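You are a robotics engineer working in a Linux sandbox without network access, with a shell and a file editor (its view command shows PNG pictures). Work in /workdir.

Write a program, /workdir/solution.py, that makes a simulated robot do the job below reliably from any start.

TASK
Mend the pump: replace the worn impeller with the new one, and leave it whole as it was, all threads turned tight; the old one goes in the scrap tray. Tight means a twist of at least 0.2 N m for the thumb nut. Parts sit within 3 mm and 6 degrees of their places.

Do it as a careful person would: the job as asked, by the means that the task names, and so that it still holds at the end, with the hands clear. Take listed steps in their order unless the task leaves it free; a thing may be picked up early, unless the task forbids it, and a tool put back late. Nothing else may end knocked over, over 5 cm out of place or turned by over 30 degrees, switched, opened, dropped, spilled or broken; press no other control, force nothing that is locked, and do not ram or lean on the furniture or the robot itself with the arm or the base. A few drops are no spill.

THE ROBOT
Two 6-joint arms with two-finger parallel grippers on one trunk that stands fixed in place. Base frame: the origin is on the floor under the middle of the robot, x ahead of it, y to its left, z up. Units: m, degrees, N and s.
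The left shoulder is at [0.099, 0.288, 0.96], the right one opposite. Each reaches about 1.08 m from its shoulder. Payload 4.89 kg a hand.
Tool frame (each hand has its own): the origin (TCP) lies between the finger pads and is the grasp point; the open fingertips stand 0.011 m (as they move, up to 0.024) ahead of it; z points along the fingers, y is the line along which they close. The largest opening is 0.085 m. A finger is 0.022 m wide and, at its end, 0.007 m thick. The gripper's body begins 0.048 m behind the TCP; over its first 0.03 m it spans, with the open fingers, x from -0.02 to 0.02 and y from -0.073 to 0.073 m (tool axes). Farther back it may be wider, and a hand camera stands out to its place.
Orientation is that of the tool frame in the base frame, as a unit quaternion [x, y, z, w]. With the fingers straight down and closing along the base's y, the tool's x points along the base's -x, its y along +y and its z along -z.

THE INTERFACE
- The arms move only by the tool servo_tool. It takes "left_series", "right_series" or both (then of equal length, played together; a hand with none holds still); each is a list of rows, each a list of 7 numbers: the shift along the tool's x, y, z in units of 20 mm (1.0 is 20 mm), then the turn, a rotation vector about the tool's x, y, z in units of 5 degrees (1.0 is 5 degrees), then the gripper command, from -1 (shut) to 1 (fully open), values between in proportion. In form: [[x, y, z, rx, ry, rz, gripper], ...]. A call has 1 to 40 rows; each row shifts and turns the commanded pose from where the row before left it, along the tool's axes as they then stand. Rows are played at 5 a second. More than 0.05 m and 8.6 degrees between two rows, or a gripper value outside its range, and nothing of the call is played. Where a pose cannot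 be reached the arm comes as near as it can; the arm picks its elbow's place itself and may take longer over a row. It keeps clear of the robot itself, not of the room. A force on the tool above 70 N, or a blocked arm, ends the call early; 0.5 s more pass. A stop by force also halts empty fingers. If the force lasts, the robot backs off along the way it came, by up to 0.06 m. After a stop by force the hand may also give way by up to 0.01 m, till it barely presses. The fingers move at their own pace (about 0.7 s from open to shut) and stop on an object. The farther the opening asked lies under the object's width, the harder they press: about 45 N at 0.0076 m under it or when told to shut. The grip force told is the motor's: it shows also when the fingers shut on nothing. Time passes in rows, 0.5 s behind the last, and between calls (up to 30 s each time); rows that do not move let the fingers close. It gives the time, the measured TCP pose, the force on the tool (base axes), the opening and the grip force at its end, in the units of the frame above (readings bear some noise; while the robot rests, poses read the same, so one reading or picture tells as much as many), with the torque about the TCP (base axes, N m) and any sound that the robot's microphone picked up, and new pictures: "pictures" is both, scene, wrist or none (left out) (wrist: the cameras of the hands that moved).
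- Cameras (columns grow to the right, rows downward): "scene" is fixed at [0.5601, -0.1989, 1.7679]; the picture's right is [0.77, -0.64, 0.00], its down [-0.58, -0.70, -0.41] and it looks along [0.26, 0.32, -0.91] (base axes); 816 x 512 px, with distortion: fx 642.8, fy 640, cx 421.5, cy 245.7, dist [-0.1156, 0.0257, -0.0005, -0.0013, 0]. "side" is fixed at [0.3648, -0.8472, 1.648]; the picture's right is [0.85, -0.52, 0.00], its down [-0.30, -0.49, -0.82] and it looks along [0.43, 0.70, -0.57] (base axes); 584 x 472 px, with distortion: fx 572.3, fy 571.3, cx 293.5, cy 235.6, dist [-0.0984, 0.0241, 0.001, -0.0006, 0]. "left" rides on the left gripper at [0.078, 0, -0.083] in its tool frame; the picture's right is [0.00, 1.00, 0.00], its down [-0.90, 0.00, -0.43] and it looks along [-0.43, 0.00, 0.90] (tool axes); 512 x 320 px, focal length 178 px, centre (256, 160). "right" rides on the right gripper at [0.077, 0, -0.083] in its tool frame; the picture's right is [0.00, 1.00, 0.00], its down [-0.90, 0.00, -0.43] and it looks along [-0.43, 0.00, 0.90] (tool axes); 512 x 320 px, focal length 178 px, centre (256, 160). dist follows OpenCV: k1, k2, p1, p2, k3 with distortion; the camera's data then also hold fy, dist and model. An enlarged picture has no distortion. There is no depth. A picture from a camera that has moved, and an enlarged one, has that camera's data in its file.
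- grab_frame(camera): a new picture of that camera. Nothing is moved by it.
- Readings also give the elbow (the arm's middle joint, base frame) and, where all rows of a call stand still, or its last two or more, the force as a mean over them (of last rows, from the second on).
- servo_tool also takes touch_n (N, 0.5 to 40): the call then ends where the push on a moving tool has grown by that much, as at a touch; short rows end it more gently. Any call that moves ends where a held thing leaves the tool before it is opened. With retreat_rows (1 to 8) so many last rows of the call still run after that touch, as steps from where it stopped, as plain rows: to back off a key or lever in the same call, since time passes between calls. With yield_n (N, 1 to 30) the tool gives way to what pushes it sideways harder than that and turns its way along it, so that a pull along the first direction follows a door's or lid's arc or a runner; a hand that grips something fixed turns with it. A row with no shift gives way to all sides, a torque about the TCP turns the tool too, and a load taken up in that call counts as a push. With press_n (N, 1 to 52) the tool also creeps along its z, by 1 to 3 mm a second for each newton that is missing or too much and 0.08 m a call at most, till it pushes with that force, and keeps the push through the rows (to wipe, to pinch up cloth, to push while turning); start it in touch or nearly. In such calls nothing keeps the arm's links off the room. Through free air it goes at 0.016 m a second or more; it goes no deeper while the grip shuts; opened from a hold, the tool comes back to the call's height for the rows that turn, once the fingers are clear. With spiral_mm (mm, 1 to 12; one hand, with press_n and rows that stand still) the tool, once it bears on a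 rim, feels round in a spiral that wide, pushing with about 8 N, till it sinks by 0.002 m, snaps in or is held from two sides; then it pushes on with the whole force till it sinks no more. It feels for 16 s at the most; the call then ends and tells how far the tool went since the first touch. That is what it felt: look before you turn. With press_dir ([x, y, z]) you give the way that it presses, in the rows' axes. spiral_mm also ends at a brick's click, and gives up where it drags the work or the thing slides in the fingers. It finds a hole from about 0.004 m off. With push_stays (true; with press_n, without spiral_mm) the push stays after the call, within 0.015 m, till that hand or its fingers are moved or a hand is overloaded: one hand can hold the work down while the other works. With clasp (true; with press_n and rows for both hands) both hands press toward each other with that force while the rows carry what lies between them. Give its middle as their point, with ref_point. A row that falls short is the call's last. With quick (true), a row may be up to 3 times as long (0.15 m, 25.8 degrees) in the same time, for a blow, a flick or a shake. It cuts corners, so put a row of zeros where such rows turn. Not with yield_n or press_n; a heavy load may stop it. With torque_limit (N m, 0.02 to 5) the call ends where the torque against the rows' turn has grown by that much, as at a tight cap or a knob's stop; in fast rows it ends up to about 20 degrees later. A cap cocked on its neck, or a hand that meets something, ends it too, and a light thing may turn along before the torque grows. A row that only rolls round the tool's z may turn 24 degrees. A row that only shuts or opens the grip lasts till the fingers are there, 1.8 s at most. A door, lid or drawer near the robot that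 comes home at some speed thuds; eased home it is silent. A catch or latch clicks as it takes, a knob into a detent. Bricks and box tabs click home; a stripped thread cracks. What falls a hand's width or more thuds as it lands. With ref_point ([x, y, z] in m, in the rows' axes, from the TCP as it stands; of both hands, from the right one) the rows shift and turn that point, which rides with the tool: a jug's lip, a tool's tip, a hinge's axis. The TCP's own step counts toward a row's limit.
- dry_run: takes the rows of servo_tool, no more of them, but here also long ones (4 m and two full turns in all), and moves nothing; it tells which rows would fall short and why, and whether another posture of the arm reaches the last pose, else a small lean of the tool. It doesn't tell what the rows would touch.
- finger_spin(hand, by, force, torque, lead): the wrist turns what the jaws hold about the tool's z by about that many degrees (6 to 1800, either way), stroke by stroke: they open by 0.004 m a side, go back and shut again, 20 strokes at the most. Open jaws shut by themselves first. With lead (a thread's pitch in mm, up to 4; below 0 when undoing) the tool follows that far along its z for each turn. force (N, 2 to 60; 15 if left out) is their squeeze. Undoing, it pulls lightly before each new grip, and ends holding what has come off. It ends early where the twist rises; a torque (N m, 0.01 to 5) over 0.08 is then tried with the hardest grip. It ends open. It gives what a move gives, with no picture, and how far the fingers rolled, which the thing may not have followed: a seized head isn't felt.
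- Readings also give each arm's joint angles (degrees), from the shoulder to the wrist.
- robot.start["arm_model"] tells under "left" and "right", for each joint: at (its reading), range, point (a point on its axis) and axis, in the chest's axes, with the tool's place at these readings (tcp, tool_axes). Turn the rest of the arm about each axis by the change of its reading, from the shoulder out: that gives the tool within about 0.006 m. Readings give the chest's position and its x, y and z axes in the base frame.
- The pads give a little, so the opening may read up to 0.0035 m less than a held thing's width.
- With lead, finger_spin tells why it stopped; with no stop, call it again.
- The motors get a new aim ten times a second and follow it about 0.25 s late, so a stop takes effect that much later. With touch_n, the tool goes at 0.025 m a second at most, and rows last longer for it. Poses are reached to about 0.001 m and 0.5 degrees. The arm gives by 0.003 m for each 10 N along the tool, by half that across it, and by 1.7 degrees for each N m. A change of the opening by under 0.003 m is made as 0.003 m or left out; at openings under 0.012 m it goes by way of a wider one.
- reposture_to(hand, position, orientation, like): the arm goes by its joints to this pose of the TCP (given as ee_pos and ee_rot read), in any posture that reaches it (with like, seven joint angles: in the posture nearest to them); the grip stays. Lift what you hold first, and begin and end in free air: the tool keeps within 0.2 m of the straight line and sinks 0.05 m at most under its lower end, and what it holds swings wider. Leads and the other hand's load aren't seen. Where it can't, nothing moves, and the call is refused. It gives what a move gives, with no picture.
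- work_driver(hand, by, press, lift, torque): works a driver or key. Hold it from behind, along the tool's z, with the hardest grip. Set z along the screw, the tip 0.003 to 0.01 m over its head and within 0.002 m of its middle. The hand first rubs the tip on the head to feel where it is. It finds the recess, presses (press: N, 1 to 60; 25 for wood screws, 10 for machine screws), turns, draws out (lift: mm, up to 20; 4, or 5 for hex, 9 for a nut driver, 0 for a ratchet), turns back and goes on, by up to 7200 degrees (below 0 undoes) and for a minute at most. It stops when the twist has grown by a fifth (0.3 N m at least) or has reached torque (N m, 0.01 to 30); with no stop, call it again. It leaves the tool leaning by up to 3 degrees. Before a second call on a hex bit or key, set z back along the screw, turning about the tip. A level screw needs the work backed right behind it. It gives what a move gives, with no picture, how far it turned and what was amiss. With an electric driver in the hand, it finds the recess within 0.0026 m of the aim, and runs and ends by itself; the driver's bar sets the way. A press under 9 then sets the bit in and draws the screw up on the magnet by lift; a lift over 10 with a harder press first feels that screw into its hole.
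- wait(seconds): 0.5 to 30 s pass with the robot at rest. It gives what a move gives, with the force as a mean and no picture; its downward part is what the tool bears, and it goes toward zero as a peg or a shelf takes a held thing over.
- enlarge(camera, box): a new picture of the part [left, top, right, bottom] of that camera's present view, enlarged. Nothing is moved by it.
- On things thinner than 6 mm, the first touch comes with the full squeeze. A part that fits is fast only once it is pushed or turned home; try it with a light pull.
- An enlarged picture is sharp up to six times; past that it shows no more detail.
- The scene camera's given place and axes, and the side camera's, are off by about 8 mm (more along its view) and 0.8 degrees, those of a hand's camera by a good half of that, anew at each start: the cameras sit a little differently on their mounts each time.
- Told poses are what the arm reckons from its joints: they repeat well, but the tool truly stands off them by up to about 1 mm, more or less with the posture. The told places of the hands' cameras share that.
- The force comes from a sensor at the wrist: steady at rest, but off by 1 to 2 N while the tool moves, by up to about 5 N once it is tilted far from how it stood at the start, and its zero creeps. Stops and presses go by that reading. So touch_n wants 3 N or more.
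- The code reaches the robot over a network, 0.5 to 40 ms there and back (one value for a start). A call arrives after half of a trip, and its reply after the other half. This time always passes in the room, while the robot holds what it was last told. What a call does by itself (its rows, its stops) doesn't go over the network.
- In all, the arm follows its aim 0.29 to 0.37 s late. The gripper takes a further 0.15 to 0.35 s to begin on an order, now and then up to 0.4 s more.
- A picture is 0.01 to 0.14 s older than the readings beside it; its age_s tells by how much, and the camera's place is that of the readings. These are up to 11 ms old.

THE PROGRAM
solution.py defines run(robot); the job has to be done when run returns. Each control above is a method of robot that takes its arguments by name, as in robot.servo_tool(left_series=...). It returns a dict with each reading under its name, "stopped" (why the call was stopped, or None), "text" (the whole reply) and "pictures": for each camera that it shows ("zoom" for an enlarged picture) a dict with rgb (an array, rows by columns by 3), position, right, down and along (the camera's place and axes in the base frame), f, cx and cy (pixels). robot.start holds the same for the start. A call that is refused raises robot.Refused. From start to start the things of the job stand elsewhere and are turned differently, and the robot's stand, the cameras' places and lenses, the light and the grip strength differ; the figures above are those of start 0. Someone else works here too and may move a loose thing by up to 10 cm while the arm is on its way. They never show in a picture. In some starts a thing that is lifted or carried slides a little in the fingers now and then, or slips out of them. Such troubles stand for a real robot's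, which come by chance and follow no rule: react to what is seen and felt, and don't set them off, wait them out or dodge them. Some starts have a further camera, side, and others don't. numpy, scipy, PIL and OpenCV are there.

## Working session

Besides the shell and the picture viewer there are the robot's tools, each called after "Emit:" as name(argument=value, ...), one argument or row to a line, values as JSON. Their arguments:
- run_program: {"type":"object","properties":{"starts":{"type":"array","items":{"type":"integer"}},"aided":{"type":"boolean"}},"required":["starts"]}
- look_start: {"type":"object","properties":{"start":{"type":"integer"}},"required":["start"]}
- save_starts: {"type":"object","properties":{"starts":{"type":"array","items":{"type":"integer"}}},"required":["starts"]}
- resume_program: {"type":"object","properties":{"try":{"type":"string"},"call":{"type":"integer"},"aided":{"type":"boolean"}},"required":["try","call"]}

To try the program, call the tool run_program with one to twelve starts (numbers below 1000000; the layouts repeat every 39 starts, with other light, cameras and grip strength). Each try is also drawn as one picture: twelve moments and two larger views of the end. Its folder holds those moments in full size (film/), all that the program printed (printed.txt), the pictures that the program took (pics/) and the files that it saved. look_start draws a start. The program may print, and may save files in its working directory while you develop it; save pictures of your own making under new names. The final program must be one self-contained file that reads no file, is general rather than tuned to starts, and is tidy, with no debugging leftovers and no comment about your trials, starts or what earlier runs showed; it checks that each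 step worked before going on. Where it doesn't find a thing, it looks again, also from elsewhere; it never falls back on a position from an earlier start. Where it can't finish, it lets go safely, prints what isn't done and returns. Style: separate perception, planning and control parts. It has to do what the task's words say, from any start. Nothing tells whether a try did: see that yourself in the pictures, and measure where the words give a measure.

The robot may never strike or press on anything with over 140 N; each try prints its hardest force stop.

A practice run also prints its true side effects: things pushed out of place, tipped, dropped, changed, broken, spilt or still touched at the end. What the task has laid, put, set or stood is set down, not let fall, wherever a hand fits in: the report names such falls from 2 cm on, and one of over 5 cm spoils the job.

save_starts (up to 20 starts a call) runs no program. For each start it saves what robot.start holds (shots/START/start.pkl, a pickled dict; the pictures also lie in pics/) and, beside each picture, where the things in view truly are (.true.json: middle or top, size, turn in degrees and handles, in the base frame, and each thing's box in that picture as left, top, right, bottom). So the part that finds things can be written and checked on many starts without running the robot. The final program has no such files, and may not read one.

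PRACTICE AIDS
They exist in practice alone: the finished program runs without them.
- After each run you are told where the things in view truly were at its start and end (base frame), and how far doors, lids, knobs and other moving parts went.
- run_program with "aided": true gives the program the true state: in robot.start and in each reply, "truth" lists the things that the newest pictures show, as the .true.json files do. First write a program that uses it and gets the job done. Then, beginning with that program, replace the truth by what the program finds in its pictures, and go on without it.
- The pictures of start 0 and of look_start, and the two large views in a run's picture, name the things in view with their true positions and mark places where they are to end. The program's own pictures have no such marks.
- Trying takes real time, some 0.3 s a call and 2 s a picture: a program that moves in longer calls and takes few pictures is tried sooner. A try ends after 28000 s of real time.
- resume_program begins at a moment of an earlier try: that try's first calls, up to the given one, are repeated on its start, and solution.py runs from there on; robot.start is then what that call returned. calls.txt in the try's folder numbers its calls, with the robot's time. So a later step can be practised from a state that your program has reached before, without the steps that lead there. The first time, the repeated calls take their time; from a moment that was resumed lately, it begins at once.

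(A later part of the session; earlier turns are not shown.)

```bash
cd /workdir && ls && ls runs dev src && wc -l src/* && cat src/a_shapes.py
```

```text
data
dev
pics
runs
shots
solution.py
src
start0
dev:
G.pkl
G2.pkl
G3.pkl
G4.pkl
build.sh
col.py
dbg.py
drops.py
e1.py
e10.py
e11.py
e12.py
e13.py
e2.py
e3.py
e4.py
e5.py
e6.py
e7.py
e8.py
e9.py
edit.py
explib.py
g1.py
g2.py
g3.py
g4.py
geo.py
lg.sh
m.png
m1.png
m2.png
mont.py
montage.py
names.py
src_012
t1.py
t10.py
t11.py
t12.py
t13.py
t14.py
t15.py
t16.py
t2.py
t3.py
t4.py
t5.py
t6.py
t7.py
t8.py
t9.py
t_common.py

runs:
002_start0
003_start0
004_start0
005_start0
006_start1
007_start1
008_start1
009_start1
010_start0
010_start1
011_start12
011_start13
011_start14
011_start2
011_start3
011_start4
011_start5
011_start9
012_start10
012_start11
012_start12
012_start14
012_start15
012_start17
012_start19
012_start2
012_start4
012_start6
012_start7
012_start8
013_start39
013_start40
013_start44
013_start49
013_start54
013_start55
013_start57
013_start79
013_start8
013_start84
013_start89
013_start94
014_start79
015_start79
016_start40
016_start55
016_start57
016_start79
017_start41
017_start42
017_start43
017_start45
017_start46
017_start47

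src:
a_shapes.py
b_perception.py
c_planning.py
d_control.py
e_job.py
  238 src/a_shapes.py
  438 src/b_perception.py
  267 src/c_planning.py
  146 src/d_control.py
  595 src/e_job.py
 1684 total
"""Mend the pump: swap the worn impeller for the new one and screw the pump together again.

The parts of this file: poses, the shapes of the things, perception, planning, control, the job.
Lengths are in metres and angles in degrees; only the shapes are written down in millimetres.
"""
from dataclasses import dataclass
from functools import cache, partial
from itertools import chain, islice, product

import cv2
import numpy as np
from numpy.lib.stride_tricks import sliding_window_view
from numpy.linalg import inv, norm
from scipy.spatial.transform import Rotation

MM = 0.001


class Setback(Exception):
    """A step went wrong in a way that another attempt may mend."""


class Unfinished(Exception):
    """The job cannot be finished."""


# ======================================================================================
# Poses (4 x 4 matrices)
# ======================================================================================

def pose(position=(0, 0, 0), turn=(0, 0, 0)):
    """The pose with this position and rotation vector."""
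    matrix = np.eye(4)
    matrix[:3, :3] = Rotation.from_rotvec(np.radians(turn)).as_matrix()
    matrix[:3, 3] = position
    return matrix


def upright(position=(0, 0, 0), yaw=0.0):
    return pose(position, (0, 0, yaw))


def levelled(matrix, height=None):
    """The upright pose with the same yaw and position, or at another height."""
    return upright((*matrix[:2, 3], matrix[2, 3] if height is None else height), yaw_of(matrix))


def raised(matrix, height):
    return pose((0, 0, height)) @ matrix


def nudged(matrix, change):
    """The pose shifted by change[:3] and turned about its own origin by change[3:], in outer axes."""
    result = pose(turn=change[3:]) @ matrix
    result[:3, 3] = matrix[:3, 3] + change[:3]
    return result


def apply(matrix, points):
    return np.asarray(points) @ matrix[:3, :3].T + matrix[:3, 3]


def turn_of(matrix):
    return np.degrees(Rotation.from_matrix(matrix[:3, :3]).as_rotvec())


def yaw_of(matrix):
    """The turn about the vertical, judged by the y axis, which a tilted hand keeps level."""
    return np.degrees(np.arctan2(-matrix[0, 1], matrix[1, 1]))


def tilt_of(tool):
    """How far a hand is tilted about its closing line, its tips forward and its camera down."""
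    return np.degrees(np.arctan2(-tool[2, 0], -tool[2, 2]))


def lean_of(matrix):
    """The angle between the z axis and straight up."""
    return np.degrees(np.arccos(np.clip(matrix[2, 2], -1, 1)))


def apart(first, second):
    """The level distance between two poses."""
    return norm(first[:2, 3] - second[:2, 3])


def wrapped(angle, period=360.0):
    return (angle + period / 2) % period - period / 2


# ======================================================================================
# Shapes (origin in the middle of the foot, z up)
# ======================================================================================

def arc(z, radius, centre=(0, 0), span=(0, 360)):
    """Points on a level arc, as rows of x, y, z and heading."""
    count = max(int(np.ptp(span) / 22), int(radius * np.radians(np.ptp(span)) / 2.5))
    angles = span[0] + (np.arange(count) + 0.5) / count * np.ptp(span)
    return np.c_[centre[0] + radius * np.cos(np.radians(angles)),
                 centre[1] + radius * np.sin(np.radians(angles)), np.full(count, z), angles + 90]


def lines(z, *corners, spacing=2.5):
    """Points on level lines from corner to corner, as rows of x, y, z and heading."""
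    rows = []
    for start, end in zip(np.array(corners[:-1], float), np.array(corners[1:], float)):
        count = max(3, int(norm(end - start) / spacing))
        heading = np.degrees(np.arctan2(end[1] - start[1], end[0] - start[0]))
        rows += [[*(start + (i + 0.5) / count * (end - start)), z, heading] for i in range(count)]
    return np.array(rows)


def rectangle(z, half_x, half_y, corner=0.0, spacing=2.5):
    """Points on the straight sides of a level rectangle whose corners may be rounded."""
    x, y = half_x - corner, half_y - corner
    return around(2, lines(z, (half_x, -y), (half_x, y), spacing=spacing),
                  lines(z, (-x, half_y), (x, half_y), spacing=spacing))


def around(count, *edges):
    """These edges repeated evenly round the z axis."""
    edges = np.vstack(edges)
    return np.vstack([np.c_[apply(upright(yaw=yaw), edges[:, :3]), edges[:, 3] + yaw]
                      for yaw in np.arange(count) * 360 / count])


def hidden_by_solids(solids, points, eye):
    """Which points have one of these upright cylinders between them and the eye."""
    start, way = points[:, None], (eye - points)[:, None]
    rise = np.where(abs(way[..., 2]) < 1e-6, 1e-6, way[..., 2])
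    ends = (solids[:, 3] + 0.3 * MM - start[..., 2]) / rise, (solids[:, 4] - 0.3 * MM - start[..., 2]) / rise
    enter, leave = np.maximum(np.minimum(*ends), 0), np.maximum(*ends)
    to_axis = solids[:, :2] - start[..., :2]
    nearest = (to_axis * way[..., :2]).sum(-1) / ((way[..., :2] ** 2).sum(-1) + 1e-12)
    nearest = np.minimum(np.maximum(nearest, enter), leave)
    miss = norm(to_axis - nearest[..., None] * way[..., :2], axis=-1)
    return ((leave > enter) & (miss < solids[:, 2] - 0.4 * MM)).any(1)


class Shape:
    """What is known of a kind of thing: its sharp edges, its bulk and how it is held.

    solids: upright cylinders (x, y, radius, bottom, top) that stand for its bulk.
    period: the turn after which it looks the same; 0 for a round thing.
    pinches: how thick it is where the fingers take it, and the height of their tips; from above, from beneath.
    face, redness: points on its surface and the range of log(red / green) there.
    softness: how far its edges may seem to be off.
    """

    def __init__(self, edges, solids, period, pinches=((0, 0),), face=None, redness=None, softness=0.35):
        edges = np.vstack(edges)
        self.points = edges[:, :3] * MM
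        self.headings = edges[:, 3]
        self.tangents = np.c_[np.cos(np.radians(self.headings)), np.sin(np.radians(self.headings)),
                              np.zeros(len(edges))]
        self.solids = np.array(solids, float) * MM
        self.radius = norm(self.points[:, :2], axis=1).max()
        self.height = self.solids[:, 4].max()
        self.middle = np.array([0, 0, self.height / 2])
        self.period = period
        self.pinches = np.array(pinches) * MM
        self.width = self.pinches[0, 0]
        self.face = None if face is None else face[:, :3] * MM
        self.redness = redness
        self.softness = softness * MM

    def pinch(self, grip):
        """The thickness and tip height for a tool at this pose in the shape's frame."""
        return self.pinches[-1 if grip[2, 2] > 0 else 0]

    def shows(self, points, place, eye):
        """Which of its own points the shape at this pose does not hide from the eye."""
        return ~hidden_by_solids(self.solids, points, apply(inv(place), eye))

    def resting(self, attitude, position):
        """The pose with this attitude, the middle over the position and the lowest point at its height."""
        offset = [*apply(attitude, self.middle)[:2], apply(attitude, self.points)[:, 2].min()]
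        return pose(position - offset) @ attitude


def lifted(edges, x=0, y=0, z=0):
    return [edge + [x, y, z, 0] for edge in edges]


def stacked(solids, x=0, y=0, z=0):
    return [np.add(solid, [x, y, 0, z, z]) for solid in solids]


# Where the parts sit in the pump, whose spout points along its -x.
STUD_Y, STUD_TOP = 60, 90.5
IMPELLER_Z, PLATE_Z, COVER_Z, NUT_Z = 51.8, 62, 71, 76

NUT_EDGES = [arc(17.5, 13.05), arc(17.5, 3.2), arc(6.7, 13.4)]
NUT_SOLIDS = [(0, 0, 13.2, 6.7, 17.5), (0, 0, 7, 0, 6.7)]
COVER_EDGES = [arc(49.8, 17.05), arc(45.9, 21.05), arc(4.5, 40.05),
               around(2, arc(4.9, 10.35, (0, STUD_Y), (-30, 210)),
                      lines(4.9, (8.1, 41), (8.1, 52)), lines(4.9, (-8.1, 41), (-8.1, 52)))]
SPOUT_EDGES = [lines(34.2, (-25, y), (-43, y), spacing=1) for y in (-11.8, 11.8)] + [
    lines(z, (x, -4), (x, 4), spacing=1) for x, z in ((-44.8, 47.5), (-47.5, 47.5), (-52, 45.7))]
COVER_SOLIDS = [(0, 0, 40, 0, 4.5), (0, 0, 21, 4.5, 45.9), (0, 0, 17, 45.9, 49.8),
                (-26, 0, 10.5, 23, 45), (-34, 0, 10.5, 23, 45), (-42, 0, 10.5, 23, 45),
                (0, STUD_Y, 10.3, 0, 4.5), (0, -STUD_Y, 10.3, 0, 4.5)]
IMPELLER_EDGES = [arc(0, 5.2), arc(0, 27), arc(2.7, 27), arc(28, 8.85), rectangle(28, 3.3, 3.3, spacing=1.5),
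                  around(4, lines(14, (8.2, 10.2), (18.1, 20.1)), lines(14, (10.2, 8.2), (20.1, 18.1)))]
IMPELLER_SOLIDS = [(0, 0, 27, 0, 2.7), (0, 0, 8.85, 2.7, 28)]
BODY_EDGES = [rectangle(8, 80, 95, spacing=6),
              around(2, arc(10.7, 3.95, (68, 83)), arc(10.7, 3.95, (68, -83))),
              lines(8, (-50, 5.9), (-61.5, 5.9), (-61.5, 15), (-78.5, 0),
                    (-61.5, -15), (-61.5, -5.9), (-50, -5.9))]
BODY_SOLIDS = ([(0, 0, 40, 8, 67), (52, 0, 14, 8, 67), (70, 0, 12, 45, 67)]
               + [(0, y, radius, 8, top) for y in (-STUD_Y, STUD_Y) for radius, top in ((3, STUD_TOP), (10, 70))]
               + [(x, y, 36, 0, 8) for x in (-54, 0, 54) for y in (-68, -23, 23, 68)])
IMPELLER_FACE = np.vstack([arc(28, 6.8), arc(0, 15)])

NUT = Shape(NUT_EDGES + [arc(0.4, 7), arc(0, 4.2), arc(6.7, 7.05)], NUT_SOLIDS, 0, [(26.4, 5), (26.4, 16)])
COVER = Shape(COVER_EDGES + SPOUT_EDGES + [around(2, arc(4.9, 3.4, (0, STUD_Y))), arc(0, 39.6)], COVER_SOLIDS, 360,
              [(42, 28)])
PLATE = Shape([arc(5, 39), arc(8, 39), arc(24.2, 15.2), arc(24.2, 11.85), arc(0, 33), arc(0, 11.85)],
              [(0, 0, 33, 0, 5), (0, 0, 39, 5, 8), (0, 0, 15.2, 8, 24.2)], 0, [(30.2, 11), (78, 18)],
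              np.vstack([arc(8, 27), arc(0, 22)]), (-3, -0.15))
NEW_IMPELLER = Shape(IMPELLER_EDGES, IMPELLER_SOLIDS, 90, [(18.2, 17), (54, 12.5)], IMPELLER_FACE, (-1, 0.32))
WORN_IMPELLER = Shape(IMPELLER_EDGES, IMPELLER_SOLIDS, 90, [(18.2, 17), (54, 12.5)], IMPELLER_FACE, (0.2, 3))
TRAY_FLOOR, TRAY_INSIDE = 4 * MM, np.array([58, 48]) * MM
TRAY = Shape([rectangle(25, 64.7, 54.7, 10, 4), rectangle(25, 62, 52, 10, 4), rectangle(5, 61, 51, 10, 6)],
             [(x, y, 2.4, 0, 25) for x, y, _, _ in rectangle(0, 63.5, 53.5, spacing=4)], 180,
             face=rectangle(4, 45, 35, spacing=10), redness=(0.55, 3), softness=1.5)
PUMP_BODY = Shape(BODY_EDGES, BODY_SOLIDS, 360)
WHOLE_PUMP = Shape(BODY_EDGES + lifted(COVER_EDGES, z=COVER_Z)
                   + lifted(NUT_EDGES[:2], y=STUD_Y, z=NUT_Z) + lifted(NUT_EDGES[:2], y=-STUD_Y, z=NUT_Z),
                   BODY_SOLIDS + stacked(COVER_SOLIDS, z=COVER_Z)
                   + stacked(NUT_SOLIDS, y=STUD_Y, z=NUT_Z) + stacked(NUT_SOLIDS, y=-STUD_Y, z=NUT_Z), 360)


def finger_tip(gap):
    """How far the finger tips stand ahead of the TCP; the fingers swing on links as they shut."""
    return min(np.sqrt(57.15 ** 2 - (gap / MM / 2 - 4.9) ** 2) - 32, 24.3) * MM
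```

```bash
cd /workdir && cat src/b_perception.py
```

```text
# ======================================================================================
# Perception
# ======================================================================================

# How far a fit may go from its guess in x, y, z and in its turns about them.
STANDING = np.array([0.02, 0.02, 0.0002, 0.02, 0.02, 10])
UNSURE_HEIGHT = np.array([0.02, 0.02, 0.02, 0.02, 0.02, 10])
UNSURE_VIEW = np.array([0.02, 0.02, 0.02, 0.7, 0.7, 10])
LOOSE = np.array([0.01, 0.01, 0.01, 10, 10, 10])
CENTRED = np.array([2e-5, 2e-5, 0.01, 10, 10, 10])
IN_FINGERS = np.array([0.003, 0.0005, 0.003, 0.3, 4, 5])
MOUNT_PLAY = np.array([0.005, 0.005, 0.007, 0.6, 0.6, 0.6])
FIXED = np.full(6, 1e-6)
GOOD_FIT = 0.5   # the share of a thing's edges that a picture has to bear out


def camera_pose(picture):
    matrix = pose(picture["position"])
    axes = np.array([picture["right"], picture["down"], picture["along"]]).T
    matrix[:3, :3] = Rotation.from_matrix(axes).as_matrix()
    return matrix


def sample(image, pixels):
    pixels = pixels.astype(np.float32)
    return cv2.remap(image, pixels[..., 0], pixels[..., 1], cv2.INTER_LINEAR, borderMode=cv2.BORDER_REPLICATE)


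def hidden_by_fingers(gap, points, eye):
    """Which points have the gripper between them and the eye; all in the tool's frame."""
    hidden = np.zeros(len(points), bool)
    for x in np.linspace(-12, 12, 7) * MM:
        share = (x - points[:, 0]) / (eye[0] - points[:, 0] + 1e-9)
        _, y, z = (points + share[:, None] * (eye - points)).T
        back = finger_tip(gap) + MM - z
        at_finger = (abs(y) > gap / 2 - MM) & (abs(y) < gap / 2 + 10 * MM + 0.7 * back)
        hidden |= (share > 0) & (share < 1) & (back > 0) & (at_finger | (z < -0.04))
    return hidden


class View:
    """A picture with the pose of its camera and, for a hand's camera, of the fingers in front of it."""

    def __init__(self, picture, frame, tool=None, gap=None):
        self.frame, self.tool, self.gap = frame, tool, gap
        self.load = None   # the shape and pose of a thing that the fingers hold
        self.focal = np.array([picture["f"], picture.get("fy", picture["f"])])
        self.centre = np.array([picture["cx"], picture["cy"]]) - 0.5
        self.distortion = picture.get("dist")
        self.image = cv2.GaussianBlur(np.asarray(picture["rgb"], np.float32), (0, 0), 0.8)
        self.size = np.array(self.image.shape[1::-1])
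        self.faintest = max(2.5 * np.median(norm(np.diff(self.image, axis=1), axis=2)), 1.0)

    def project(self, points, mount=None):
        """Pixels of these points; mount is a trial change of the camera's pose in its own axes."""
        local = apply(inv(self.frame if mount is None else self.frame @ mount), points)
        xy = np.clip(local[..., :2] / np.maximum(local[..., 2:], 1e-3), -5, 5)
        if self.distortion is not None:
            k1, k2, p1, p2, k3 = self.distortion
            x, y = xy[..., 0], xy[..., 1]
            r2 = np.minimum(x * x + y * y, 2.0)
            radial = 1 + r2 * (k1 + r2 * (k2 + r2 * k3))
            xy = np.stack([x * radial + 2 * p1 * x * y + p2 * (r2 + 2 * x * x),
                           y * radial + 2 * p2 * x * y + p1 * (r2 + 2 * y * y)], -1)
        return xy * self.focal + self.centre

    def holds(self, pixels):
        return ((pixels > 2) & (pixels < self.size - 3)).all(-1)

    def grain(self, point):
        """The size of a pixel at this point."""
        return norm(point - self.frame[:3, 3]) / self.focal[0]

    def sees(self, points):
        """Which points lie in the picture and are not behind the hand or its load."""
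        seen = self.holds(self.project(points))
        eye = self.frame[:3, 3]
        if self.tool is not None:
            seen &= ~hidden_by_fingers(self.gap, apply(inv(self.tool), points), apply(inv(self.tool), eye))
        if self.load is not None:
            shape, place = self.load
            seen &= shape.shows(apply(inv(place), points), place, eye)
        return seen

    def from_above(self, xs, ys, z, cell):
        """The picture laid onto the level plane at height z (rows along x), and where it is valid."""
        grid = np.stack([*np.meshgrid(xs, ys, indexing="ij"), np.full((len(xs), len(ys)), z)], -1)
        pixels = self.project(grid)
        blur = 0.4 * cell / self.grain(grid.mean((0, 1)))
        image = cv2.GaussianBlur(self.image, (0, 0), blur) if blur > 0.5 else self.image
        return sample(image, pixels), self.holds(pixels)


def edge_field(image, valid):
    """Per cell, the doubled direction of the edge as a vector whose length is about 1 on clear edges."""
    logs = np.log(image + 15)
    along_x, along_y = cv2.Sobel(logs, -1, 0, 1) / 8, cv2.Sobel(logs, -1, 1, 0) / 8
    energy = (along_x ** 2 + along_y ** 2).sum(2)
    field = np.dstack([(along_y ** 2 - along_x ** 2).sum(2), -2 * (along_x * along_y).sum(2)])
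    return (field * (valid / (energy + 0.06 ** 2))[..., None]).astype(np.float32)


def candidates(view, shape, guess, reach, swing, count):
    """Upright poses within reach and swing of the guess where the shape's edges match best."""
    cell = max(view.grain(guess[:3, 3]), min(reach / 20, shape.radius / 18), shape.radius / 40, reach / 400)
    pad, span = int(shape.radius / cell) + 2, int(reach / cell) + 1
    xs, ys = guess[:2, 3, None] + cell * np.arange(-span - pad, span + pad + 1)
    on_top = shape.shows(shape.points, upright(), (0, 0, 10))
    points, headings = shape.points[on_top], shape.headings[on_top]
    levels = np.round(points[:, 2] / (2 * MM)) * 2 * MM
    fields = {z: edge_field(*view.from_above(xs, ys, guess[2, 3] + z, cell)) for z in np.unique(levels)}
    swing = min(swing, shape.period / 2)
    steps = int(np.ceil(np.radians(swing) * shape.radius / (1.4 * cell)))
    yaws = yaw_of(guess) + np.arange(-steps, steps + 1) * swing / max(steps, 1)
    best = np.full((2 * span + 1,) * 2, -np.inf)
    best_yaw = np.zeros_like(best)
    for yaw in yaws:
        cells = np.round(apply(upright(yaw=yaw), points)[:, :2] / cell).astype(int) + pad
        doubled = np.radians(2 * (headings + yaw))
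        score = 0
        for z, field in fields.items():
            kernel = np.zeros((2 * pad + 1, 2 * pad + 1, 2), np.float32)
            np.add.at(kernel, tuple(cells[levels == z].T), np.c_[np.cos(doubled), np.sin(doubled)][levels == z])
            score = score + cv2.matchTemplate(field, kernel, cv2.TM_CCORR)
        best_yaw[score > best] = yaw
        best = np.maximum(best, score)
    found = []
    for _ in range(count):
        i, j = np.unravel_index(best.argmax(), best.shape)
        if best[i, j] > 0:
            found.append(upright((xs[i + pad], ys[j + pad], guess[2, 3]), best_yaw[i, j]))
        best[max(i - 4, 0):i + 5, max(j - 4, 0):j + 5] = -np.inf
    return found, cell


@cache
def attitudes(shape):
    """Turns that cover every way in which the shape may lie."""
    return [upright(yaw=yaw) @ pose(turn=(0, lean, 0)) @ upright(yaw=spin - yaw)
            for lean in range(0, 181, 15) for spin in range(0, shape.period or 1, 15)
            for yaw in np.linspace(0, 360, int(20 * np.sin(np.radians(lean))) + 1, endpoint=False)]


def tumbled_candidates(view, shape, position, count):
    """The poses, in any attitude and resting near the position, where the edges match best; with their scores."""
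    def cast(points):
        return (eye + (points - eye) * (level - eye[2]) / (points[:, 2:] - eye[2]))[:, :2]

    cell, pad, span = shape.radius / 13, 20, 24
    eye, level = view.frame[:3, 3], position[2] + shape.height / 2
    xs, ys = position[:2, None] + cell * np.arange(-span - pad, span + pad + 1)
    field = cv2.GaussianBlur(edge_field(*view.from_above(xs, ys, level, cell)), (0, 0), 0.7)
    places = [shape.resting(attitude, position) for attitude in attitudes(shape)]
    kernels = np.zeros((len(places), 2 * pad + 1, 2 * pad + 1, 2), np.float32)
    for kernel, place in zip(kernels, places):
        seen = shape.shows(shape.points, place, eye)
        points = cast(apply(place, shape.points[seen]))
        along = cast(apply(place, (shape.points + MM * shape.tangents)[seen])) - points
        doubled = 2 * np.arctan2(along[:, 1], along[:, 0])
        cells = np.clip(np.round((points - position[:2]) / cell).astype(int) + pad, 0, 2 * pad)
        kernel[tuple(cells.T)] = np.c_[np.cos(doubled), np.sin(doubled)]
        kernel /= norm(kernel)
    windows = sliding_window_view(field, kernels.shape[1:]).reshape((2 * span + 1) ** 2, -1)
    scores = kernels.reshape(len(places), -1) @ windows.T
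    shifts = cell * (np.array(np.divmod(scores.argmax(1), 2 * span + 1)).T - span)
    return [(scores[i].max(), pose((*shifts[i], 0)) @ places[i]) for i in np.argsort(-scores.max(1))[:count]]


@dataclass
class Match:
    """Edge points of a shape, paired with the edges that a view shows near them."""
    view: View
    points: np.ndarray
    pixels: np.ndarray
    normals: np.ndarray
    weights: np.ndarray
    share: float      # of the visible edge points that are borne out
    evidence: float   # for the pose: the points that are borne out, set against those that are not


def match(view, shape, place, window):
    """Look across each visible edge of the shape, window pixels either way, for an edge in the picture."""
    world = apply(place, shape.points)
    seen = view.sees(world) & shape.shows(shape.points, place, view.frame[:3, 3])
    pixels = view.project(world)
    tangents = view.project(apply(place, shape.points + 1e-5 * shape.tangents)) - pixels
    tangents /= norm(tangents, axis=1, keepdims=True) + 1e-12
    normals = tangents[:, ::-1] * [-1, 1]
    steps = np.arange(-window - 1.5, window + 1.6, 0.5)
    line = pixels[:, None] + steps[:, None] * normals[:, None]
    before, after = sample(view.image, line - tangents[:, None]), sample(view.image, line + tangents[:, None])
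    profile = (before + 2 * sample(view.image, line) + after) / 4
    slope = norm(profile[:, 2:] - profile[:, :-2], axis=2)
    sideways = norm(after - before, axis=2)[:, 2:-2] / 2
    left, peak, right = slope[:, :-2], slope[:, 1:-1], slope[:, 2:]
    offset = steps[2:-2] + 0.25 * (left - right) / np.minimum(left - 2 * peak + right, -1e-6)
    is_edge = (peak > left) & (peak >= right) & (peak > view.faintest) & (sideways < 0.5 * peak)
    strength = peak / (peak + 3 * view.faintest)
    rows = np.arange(len(pixels))
    choice = np.where(is_edge, strength * np.exp(-1.1 * np.minimum(offset / window, 9) ** 2), 0).argmax(1)
    offset, kept = offset[rows, choice], seen & is_edge[rows, choice]
    borne_out = (kept & (abs(offset) < max(1.0, shape.softness / view.grain(place[:3, 3])))).sum()
    return Match(view, shape.points[kept], (pixels + offset[:, None] * normals)[kept], normals[kept],
                 strength[rows, choice][kept], borne_out / max(seen.sum(), 0.3 * len(seen)),
                 borne_out - 0.5 * (seen.sum() - borne_out))


def adjust(matches, guess, play, change, tolerance):
    """Robust least squares for a change of the thing's pose (and, with 12 numbers, of the camera's mount)."""
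    def errors(values):
        place = nudged(guess, values[:6])
        mount = pose(values[6:9], values[9:]) if len(values) > 6 else None
        return np.concatenate([((m.view.project(apply(place, m.points), mount) - m.pixels) * m.normals).sum(1)
                               for m in matches])

    strengths = np.concatenate([m.weights for m in matches])
    units = np.tile([1e-5, 1e-5, 1e-5, 0.01, 0.01, 0.01], len(play) // 6)
    for _ in range(4):
        error = errors(change)
        slopes = np.array([(errors(change + step) - error) / step.sum() for step in np.diag(units)]).T * play
        weights = strengths / (1 + (error / tolerance) ** 2) / (4 * tolerance) ** 2
        normal = slopes.T @ (slopes * weights[:, None]) + np.eye(len(play))
        change = change - play * np.linalg.solve(normal, slopes.T @ (weights * error) + change / play)
    return change


@dataclass
class Fit:
    place: np.ndarray
    share: float
    evidence: float


def fit(views, shape, guess, play, doubt):
    """The pose near the guess, which is off by about doubt, that fits the pictures."""
    change, grain = np.zeros(6), views[0].grain(guess[:3, 3])
    if not shape.period and abs(guess[2, 2]) > 0.9:
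        play = np.r_[play[:5], FIXED[5]]
    for window in np.geomspace(max((doubt + 2 * shape.softness) / grain, 2.0), 1.5, 8):
        matches = [match(view, shape, nudged(guess, change), window) for view in views]
        change = adjust(matches, guess, play, change, max(0.3, window / 4))
    place = nudged(guess, change)
    matches = [match(view, shape, place, max(2.5, shape.softness / grain)) for view in views]
    return Fit(place, np.mean([m.share for m in matches]), sum(m.evidence for m in matches))


def fit_across(views, shape, guess):
    """The pose near a rough guess that fits several views, each of which may be a little off by itself."""
    place = fit(views, shape, guess, LOOSE, 0.2 * shape.radius).place
    fits = [fit([view], shape, place, LOOSE / 5, 2 * MM) for view in views]
    matches = [match(view, shape, each.place, 2) for view, each in zip(views, fits)]
    return Fit(nudged(place, adjust(matches, place, LOOSE, np.zeros(6), 4)),
               np.mean([each.share for each in fits]), sum(each.evidence for each in fits))


def best_of(fits):
    """The pose with the most evidence among the good fits, or None."""
    return max((each for each in fits if each.share > GOOD_FIT), key=lambda each: each.evidence,
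               default=Fit(None, 0, 0)).place


def has_colour(view, shape, place):
    face = [] if shape.face is None else shape.face[shape.shows(shape.face, place, view.frame[:3, 3])]
    if len(face) == 0:
        return True
    colours = sample(view.image, view.project(apply(place, face))[None])[0]
    return shape.redness[0] < np.median(np.log((colours[:, 0] + 8) / (colours[:, 1] + 8))) < shape.redness[1]


def find(view, shape, guess, reach, swing=180, play=STANDING, allowed=lambda place: True, count=5):
    """The pose of the shape within reach of the guess, or None if the view does not show it."""
    starts, cell = candidates(view, shape, guess, reach, swing, count)
    if shape.period == 360 and swing >= 180:
        starts += [start @ upright(yaw=180) for start in starts[:2]]
    fits = [fit([view], shape, start, play, 1.2 * cell) for start in [guess, *starts]]
    return best_of(each for each in fits if allowed(each.place) and has_colour(view, shape, each.place))


def find_tumbled(views, shape, positions, allowed):
    """Poses at which the shape seems to lie, in whatever way, near these positions; the likeliest first."""
    def credible(place):
        eyes = apply(inv(place), [view.frame[:3, 3] for view in views])
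        edge_on = (abs(eyes[:, 2] - shape.middle[2]) < 0.2 * norm(eyes, axis=1)).all()   # would fit any straight edge
        return allowed(place) and not edge_on

    scored = [each for view, position in product(views, positions) if view.holds(view.project(position))
              for each in tumbled_candidates(view, shape, position, max(24 // len(positions), 3)) if credible(each[1])]
    scored.sort(key=lambda each: -each[0])
    fits = [fit_across(views, shape, start) for _, start in scored[:48]]
    fits = [each for each in fits if credible(each.place) and has_colour(views[0], shape, each.place)]
    while (place := best_of(fits)) is not None:
        yield place
        fits = [each for each in fits if apart(each.place, place) > 1.5 * shape.radius]


def find_pump(view, guess, reach, swing=180):
    """The pose of the whole pump in a view whose own pose is known only roughly; or None."""
    step = 0.06 * norm(view.frame[:3, 3] - guess[:3, 3])
    for rise in (0, 1, -1, 2, -2, 3, -3):
        place = find(view, WHOLE_PUMP, raised(guess, rise * step), reach, swing, UNSURE_VIEW, count=4)
        if place is not None:
            return find(view, WHOLE_PUMP, levelled(place), step, 3, UNSURE_VIEW, count=2)
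    return None


def calibrate(views, shape, places, guess, play):
    """The thing's pose and the correction of the camera's mount that fit all views at once.

    places holds the pose that each view gives on its own. The views are corrected in place.
    """
    play = np.r_[play, MOUNT_PLAY]
    matches = [match(view, shape, place, 2) for view, place in zip(views, places)]
    change = np.zeros(12)
    for tolerance in (20, 5, 1):
        change = adjust(matches, guess, play, change, tolerance)
    told = [view.frame for view in views]
    for window in (4, 2, 1.5, 1.5):
        mount = pose(change[6:9], change[9:])
        for view, frame in zip(views, told):
            view.frame = frame @ mount
        matches = [match(view, shape, nudged(guess, change[:6]), window) for view in views]
        for view, frame in zip(views, told):
            view.frame = frame
        change = adjust(matches, guess, play, change, max(0.3, window / 4))
    return nudged(guess, change[:6]), pose(change[6:9], change[9:]), np.mean([m.share for m in matches])


def find_in_fingers(view, shape, hold):
    """The pose of a held thing in the tool's frame, allowing for its having slid or swung between the pads."""
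    def best_fits(starts, count):
        fits = [fit([view], shape, start, 2 * IN_FINGERS, 3 * MM) for start in starts]
        return sorted(fits, key=lambda each: -each.share)[:count]

    pinch = pose((0, 0, finger_tip(view.gap) - 6 * MM))
    slides = product((-8, -4, 0, 4, 8), (-4, 0, 4, 8), (-24, -16, -8, 0, 8, 16, 24))
    starts = [pinch @ pose((x * MM, 0, z * MM), (0, swing, 0)) @ inv(pinch) @ hold for x, z, swing in slides]
    fits = best_fits(starts, 3)
    if shape.period:
        starts = [hold] + [each.place for each in fits]
        fits = best_fits([start @ upright(yaw=yaw) for start in starts for yaw in range(-30, 31, 5)], 1)
    unmoved = fit([view], shape, hold, IN_FINGERS, 2 * MM)
    return best_of([fits[0] if fits[0].share > unmoved.share + 0.06 else unmoved])


class FixedCamera:
    def __init__(self, robot, name):
        self.robot, self.name = robot, name
        self.frame = camera_pose(robot.start["pictures"][name])

    def view(self):
        return View(self.robot.grab_frame(camera=self.name)["pictures"][self.name], self.frame)


class HandCamera:
    """A hand's camera. Its told pose is corrected for the play of its mount and the bias of the arm's readings."""

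    def __init__(self, robot, arm):
        self.robot, self.arm = robot, arm
        self.lens = robot.grab_frame(camera=arm.side)["pictures"][arm.side]
        self.in_tool = inv(arm.tool) @ camera_pose(self.lens)
        self.mount, self.bias = np.eye(4), np.eye(4)

    def view(self, shape=None, place=None, margin=0.0):
        """The whole picture, or an enlarged one round a shape at a pose."""
        if shape is None:
            picture = self.robot.grab_frame(camera=self.arm.side)["pictures"][self.arm.side]
        else:
            picture = self.robot.enlarge(camera=self.arm.side, box=self._box(shape, place, margin))["pictures"]["zoom"]
        view = View(picture, self.bias @ camera_pose(picture) @ self.mount, self.arm.tool, self.arm.gap)
        if self.arm.load is not None and self.arm.load.shape is not shape:
            view.load = self.arm.load.shape, self.arm.tool @ self.arm.hold
        return view

    def view_of_load(self):
        """An enlarged view of the held thing, in the tool's frame."""
        view = self.view(self.arm.load.shape, self.arm.tool @ self.arm.hold, 10 * MM)
        view.frame, view.tool = self.in_tool @ self.mount, np.eye(4)
        return view

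    def _box(self, shape, place, margin):
        whole = View(self.lens, self.arm.tool @ self.in_tool @ self.mount)
        pixels = whole.project(apply(place, np.vstack([shape.points, shape.points * [-1, -1, 1]])))
        wanted = np.ptp(pixels, axis=0) + 2 * margin / whole.grain(place[:3, 3])
        size = whole.size * np.clip((wanted / whole.size).max(), 1 / 6, 1)
        corner = np.clip((pixels.min(0) + pixels.max(0) - size) / 2, 0, whole.size - size)
        return [int(round(value)) for value in (*corner, *(corner + size))]

    def learn_bias(self, views):
        """From views all round the tool's axis, part the camera's fixed offset from the readings' bias."""
        terms = np.vstack([np.c_[view.tool[:3, :3], np.eye(3)[:, :2]] for view in views])
        offsets = np.concatenate([view.frame[:3, 3] - view.tool[:3, 3] for view in views])
        solution = np.linalg.lstsq(terms, offsets, rcond=None)[0]
        turns = Rotation.from_matrix([(inv(view.tool) @ view.frame)[:3, :3] for view in views])
        self.in_tool = pose(solution[:3], np.degrees(turns.mean().as_rotvec()))
        self.bias = pose((-solution[3], -solution[4], 0))
        for view in views:
            view.frame = self.bias @ view.frame


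class Bench:
    """A map of the bench top: where it is bare, and where things stand that are no part of the job."""

    CELL = 0.005

    def __init__(self, view, pump, things):
        self.height = pump[2, 3]
        self.xs = pump[0, 3] + np.arange(-0.5, 0.5, self.CELL)
        self.ys = np.arange(-0.9, 0.9, self.CELL)
        self.cells = np.stack(np.meshgrid(self.xs, self.ys, indexing="ij"), -1)
        image, valid = view.from_above(self.xs, self.ys, self.height, self.CELL)
        red, green, blue = np.log(image + 8).transpose(2, 0, 1)
        colour = np.dstack([red - green, blue - green, green])
        round_pump = valid & (abs(norm(self.cells - pump[:2, 3], axis=2) - 0.18) < 0.05)
        alike = valid & (abs(colour - np.median(colour[round_pump], 0)) < [0.08, 0.105, 0.5]).all(2)
        alike = cv2.morphologyEx(alike.astype(np.uint8), cv2.MORPH_OPEN, np.ones((3, 3), np.uint8))
        _, labels = cv2.connectedComponents(alike, connectivity=4)
        bare = labels == np.bincount(labels[round_pump & (labels > 0)]).argmax()
        self.top = cv2.fillConvexPoly(np.zeros_like(alike), cv2.convexHull(cv2.findNonZero(bare.astype(np.uint8))), 1)
        for thing in things:
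            near = norm(self.cells - thing.place[:2, 3], axis=2) < thing.shape.radius + 0.03
            bare |= near & (self.top > 0)
        bare = cv2.morphologyEx(bare.astype(np.uint8), cv2.MORPH_CLOSE, np.ones((3, 3), np.uint8))
        self.room = cv2.distanceTransform(bare, cv2.DIST_L2, 5) * self.CELL
        self.inland = cv2.distanceTransform(self.top, cv2.DIST_L2, 5) * self.CELL
        strange = cv2.morphologyEx(self.top & (1 - bare), cv2.MORPH_OPEN, np.ones((5, 5), np.uint8))
        rim = self.cells[(strange > 0) & (cv2.erode(strange, np.ones((3, 3), np.uint8)) == 0)][::2]
        self.strangers = np.c_[rim, np.full(len(rim), self.CELL), np.full(len(rim), self.height + 0.12)]

    def keep_off(self, place, radius):
        """Note that something unknown is in the way here."""
        self.room = np.minimum(self.room, norm(self.cells - place[:2, 3], axis=2) - radius)

    def carries(self, place):
        """Whether the pose lies over the bench top."""
        nearest = abs(self.xs - place[0, 3]).argmin(), abs(self.ys - place[1, 3]).argmin()
        return bool(self.top[nearest])
```

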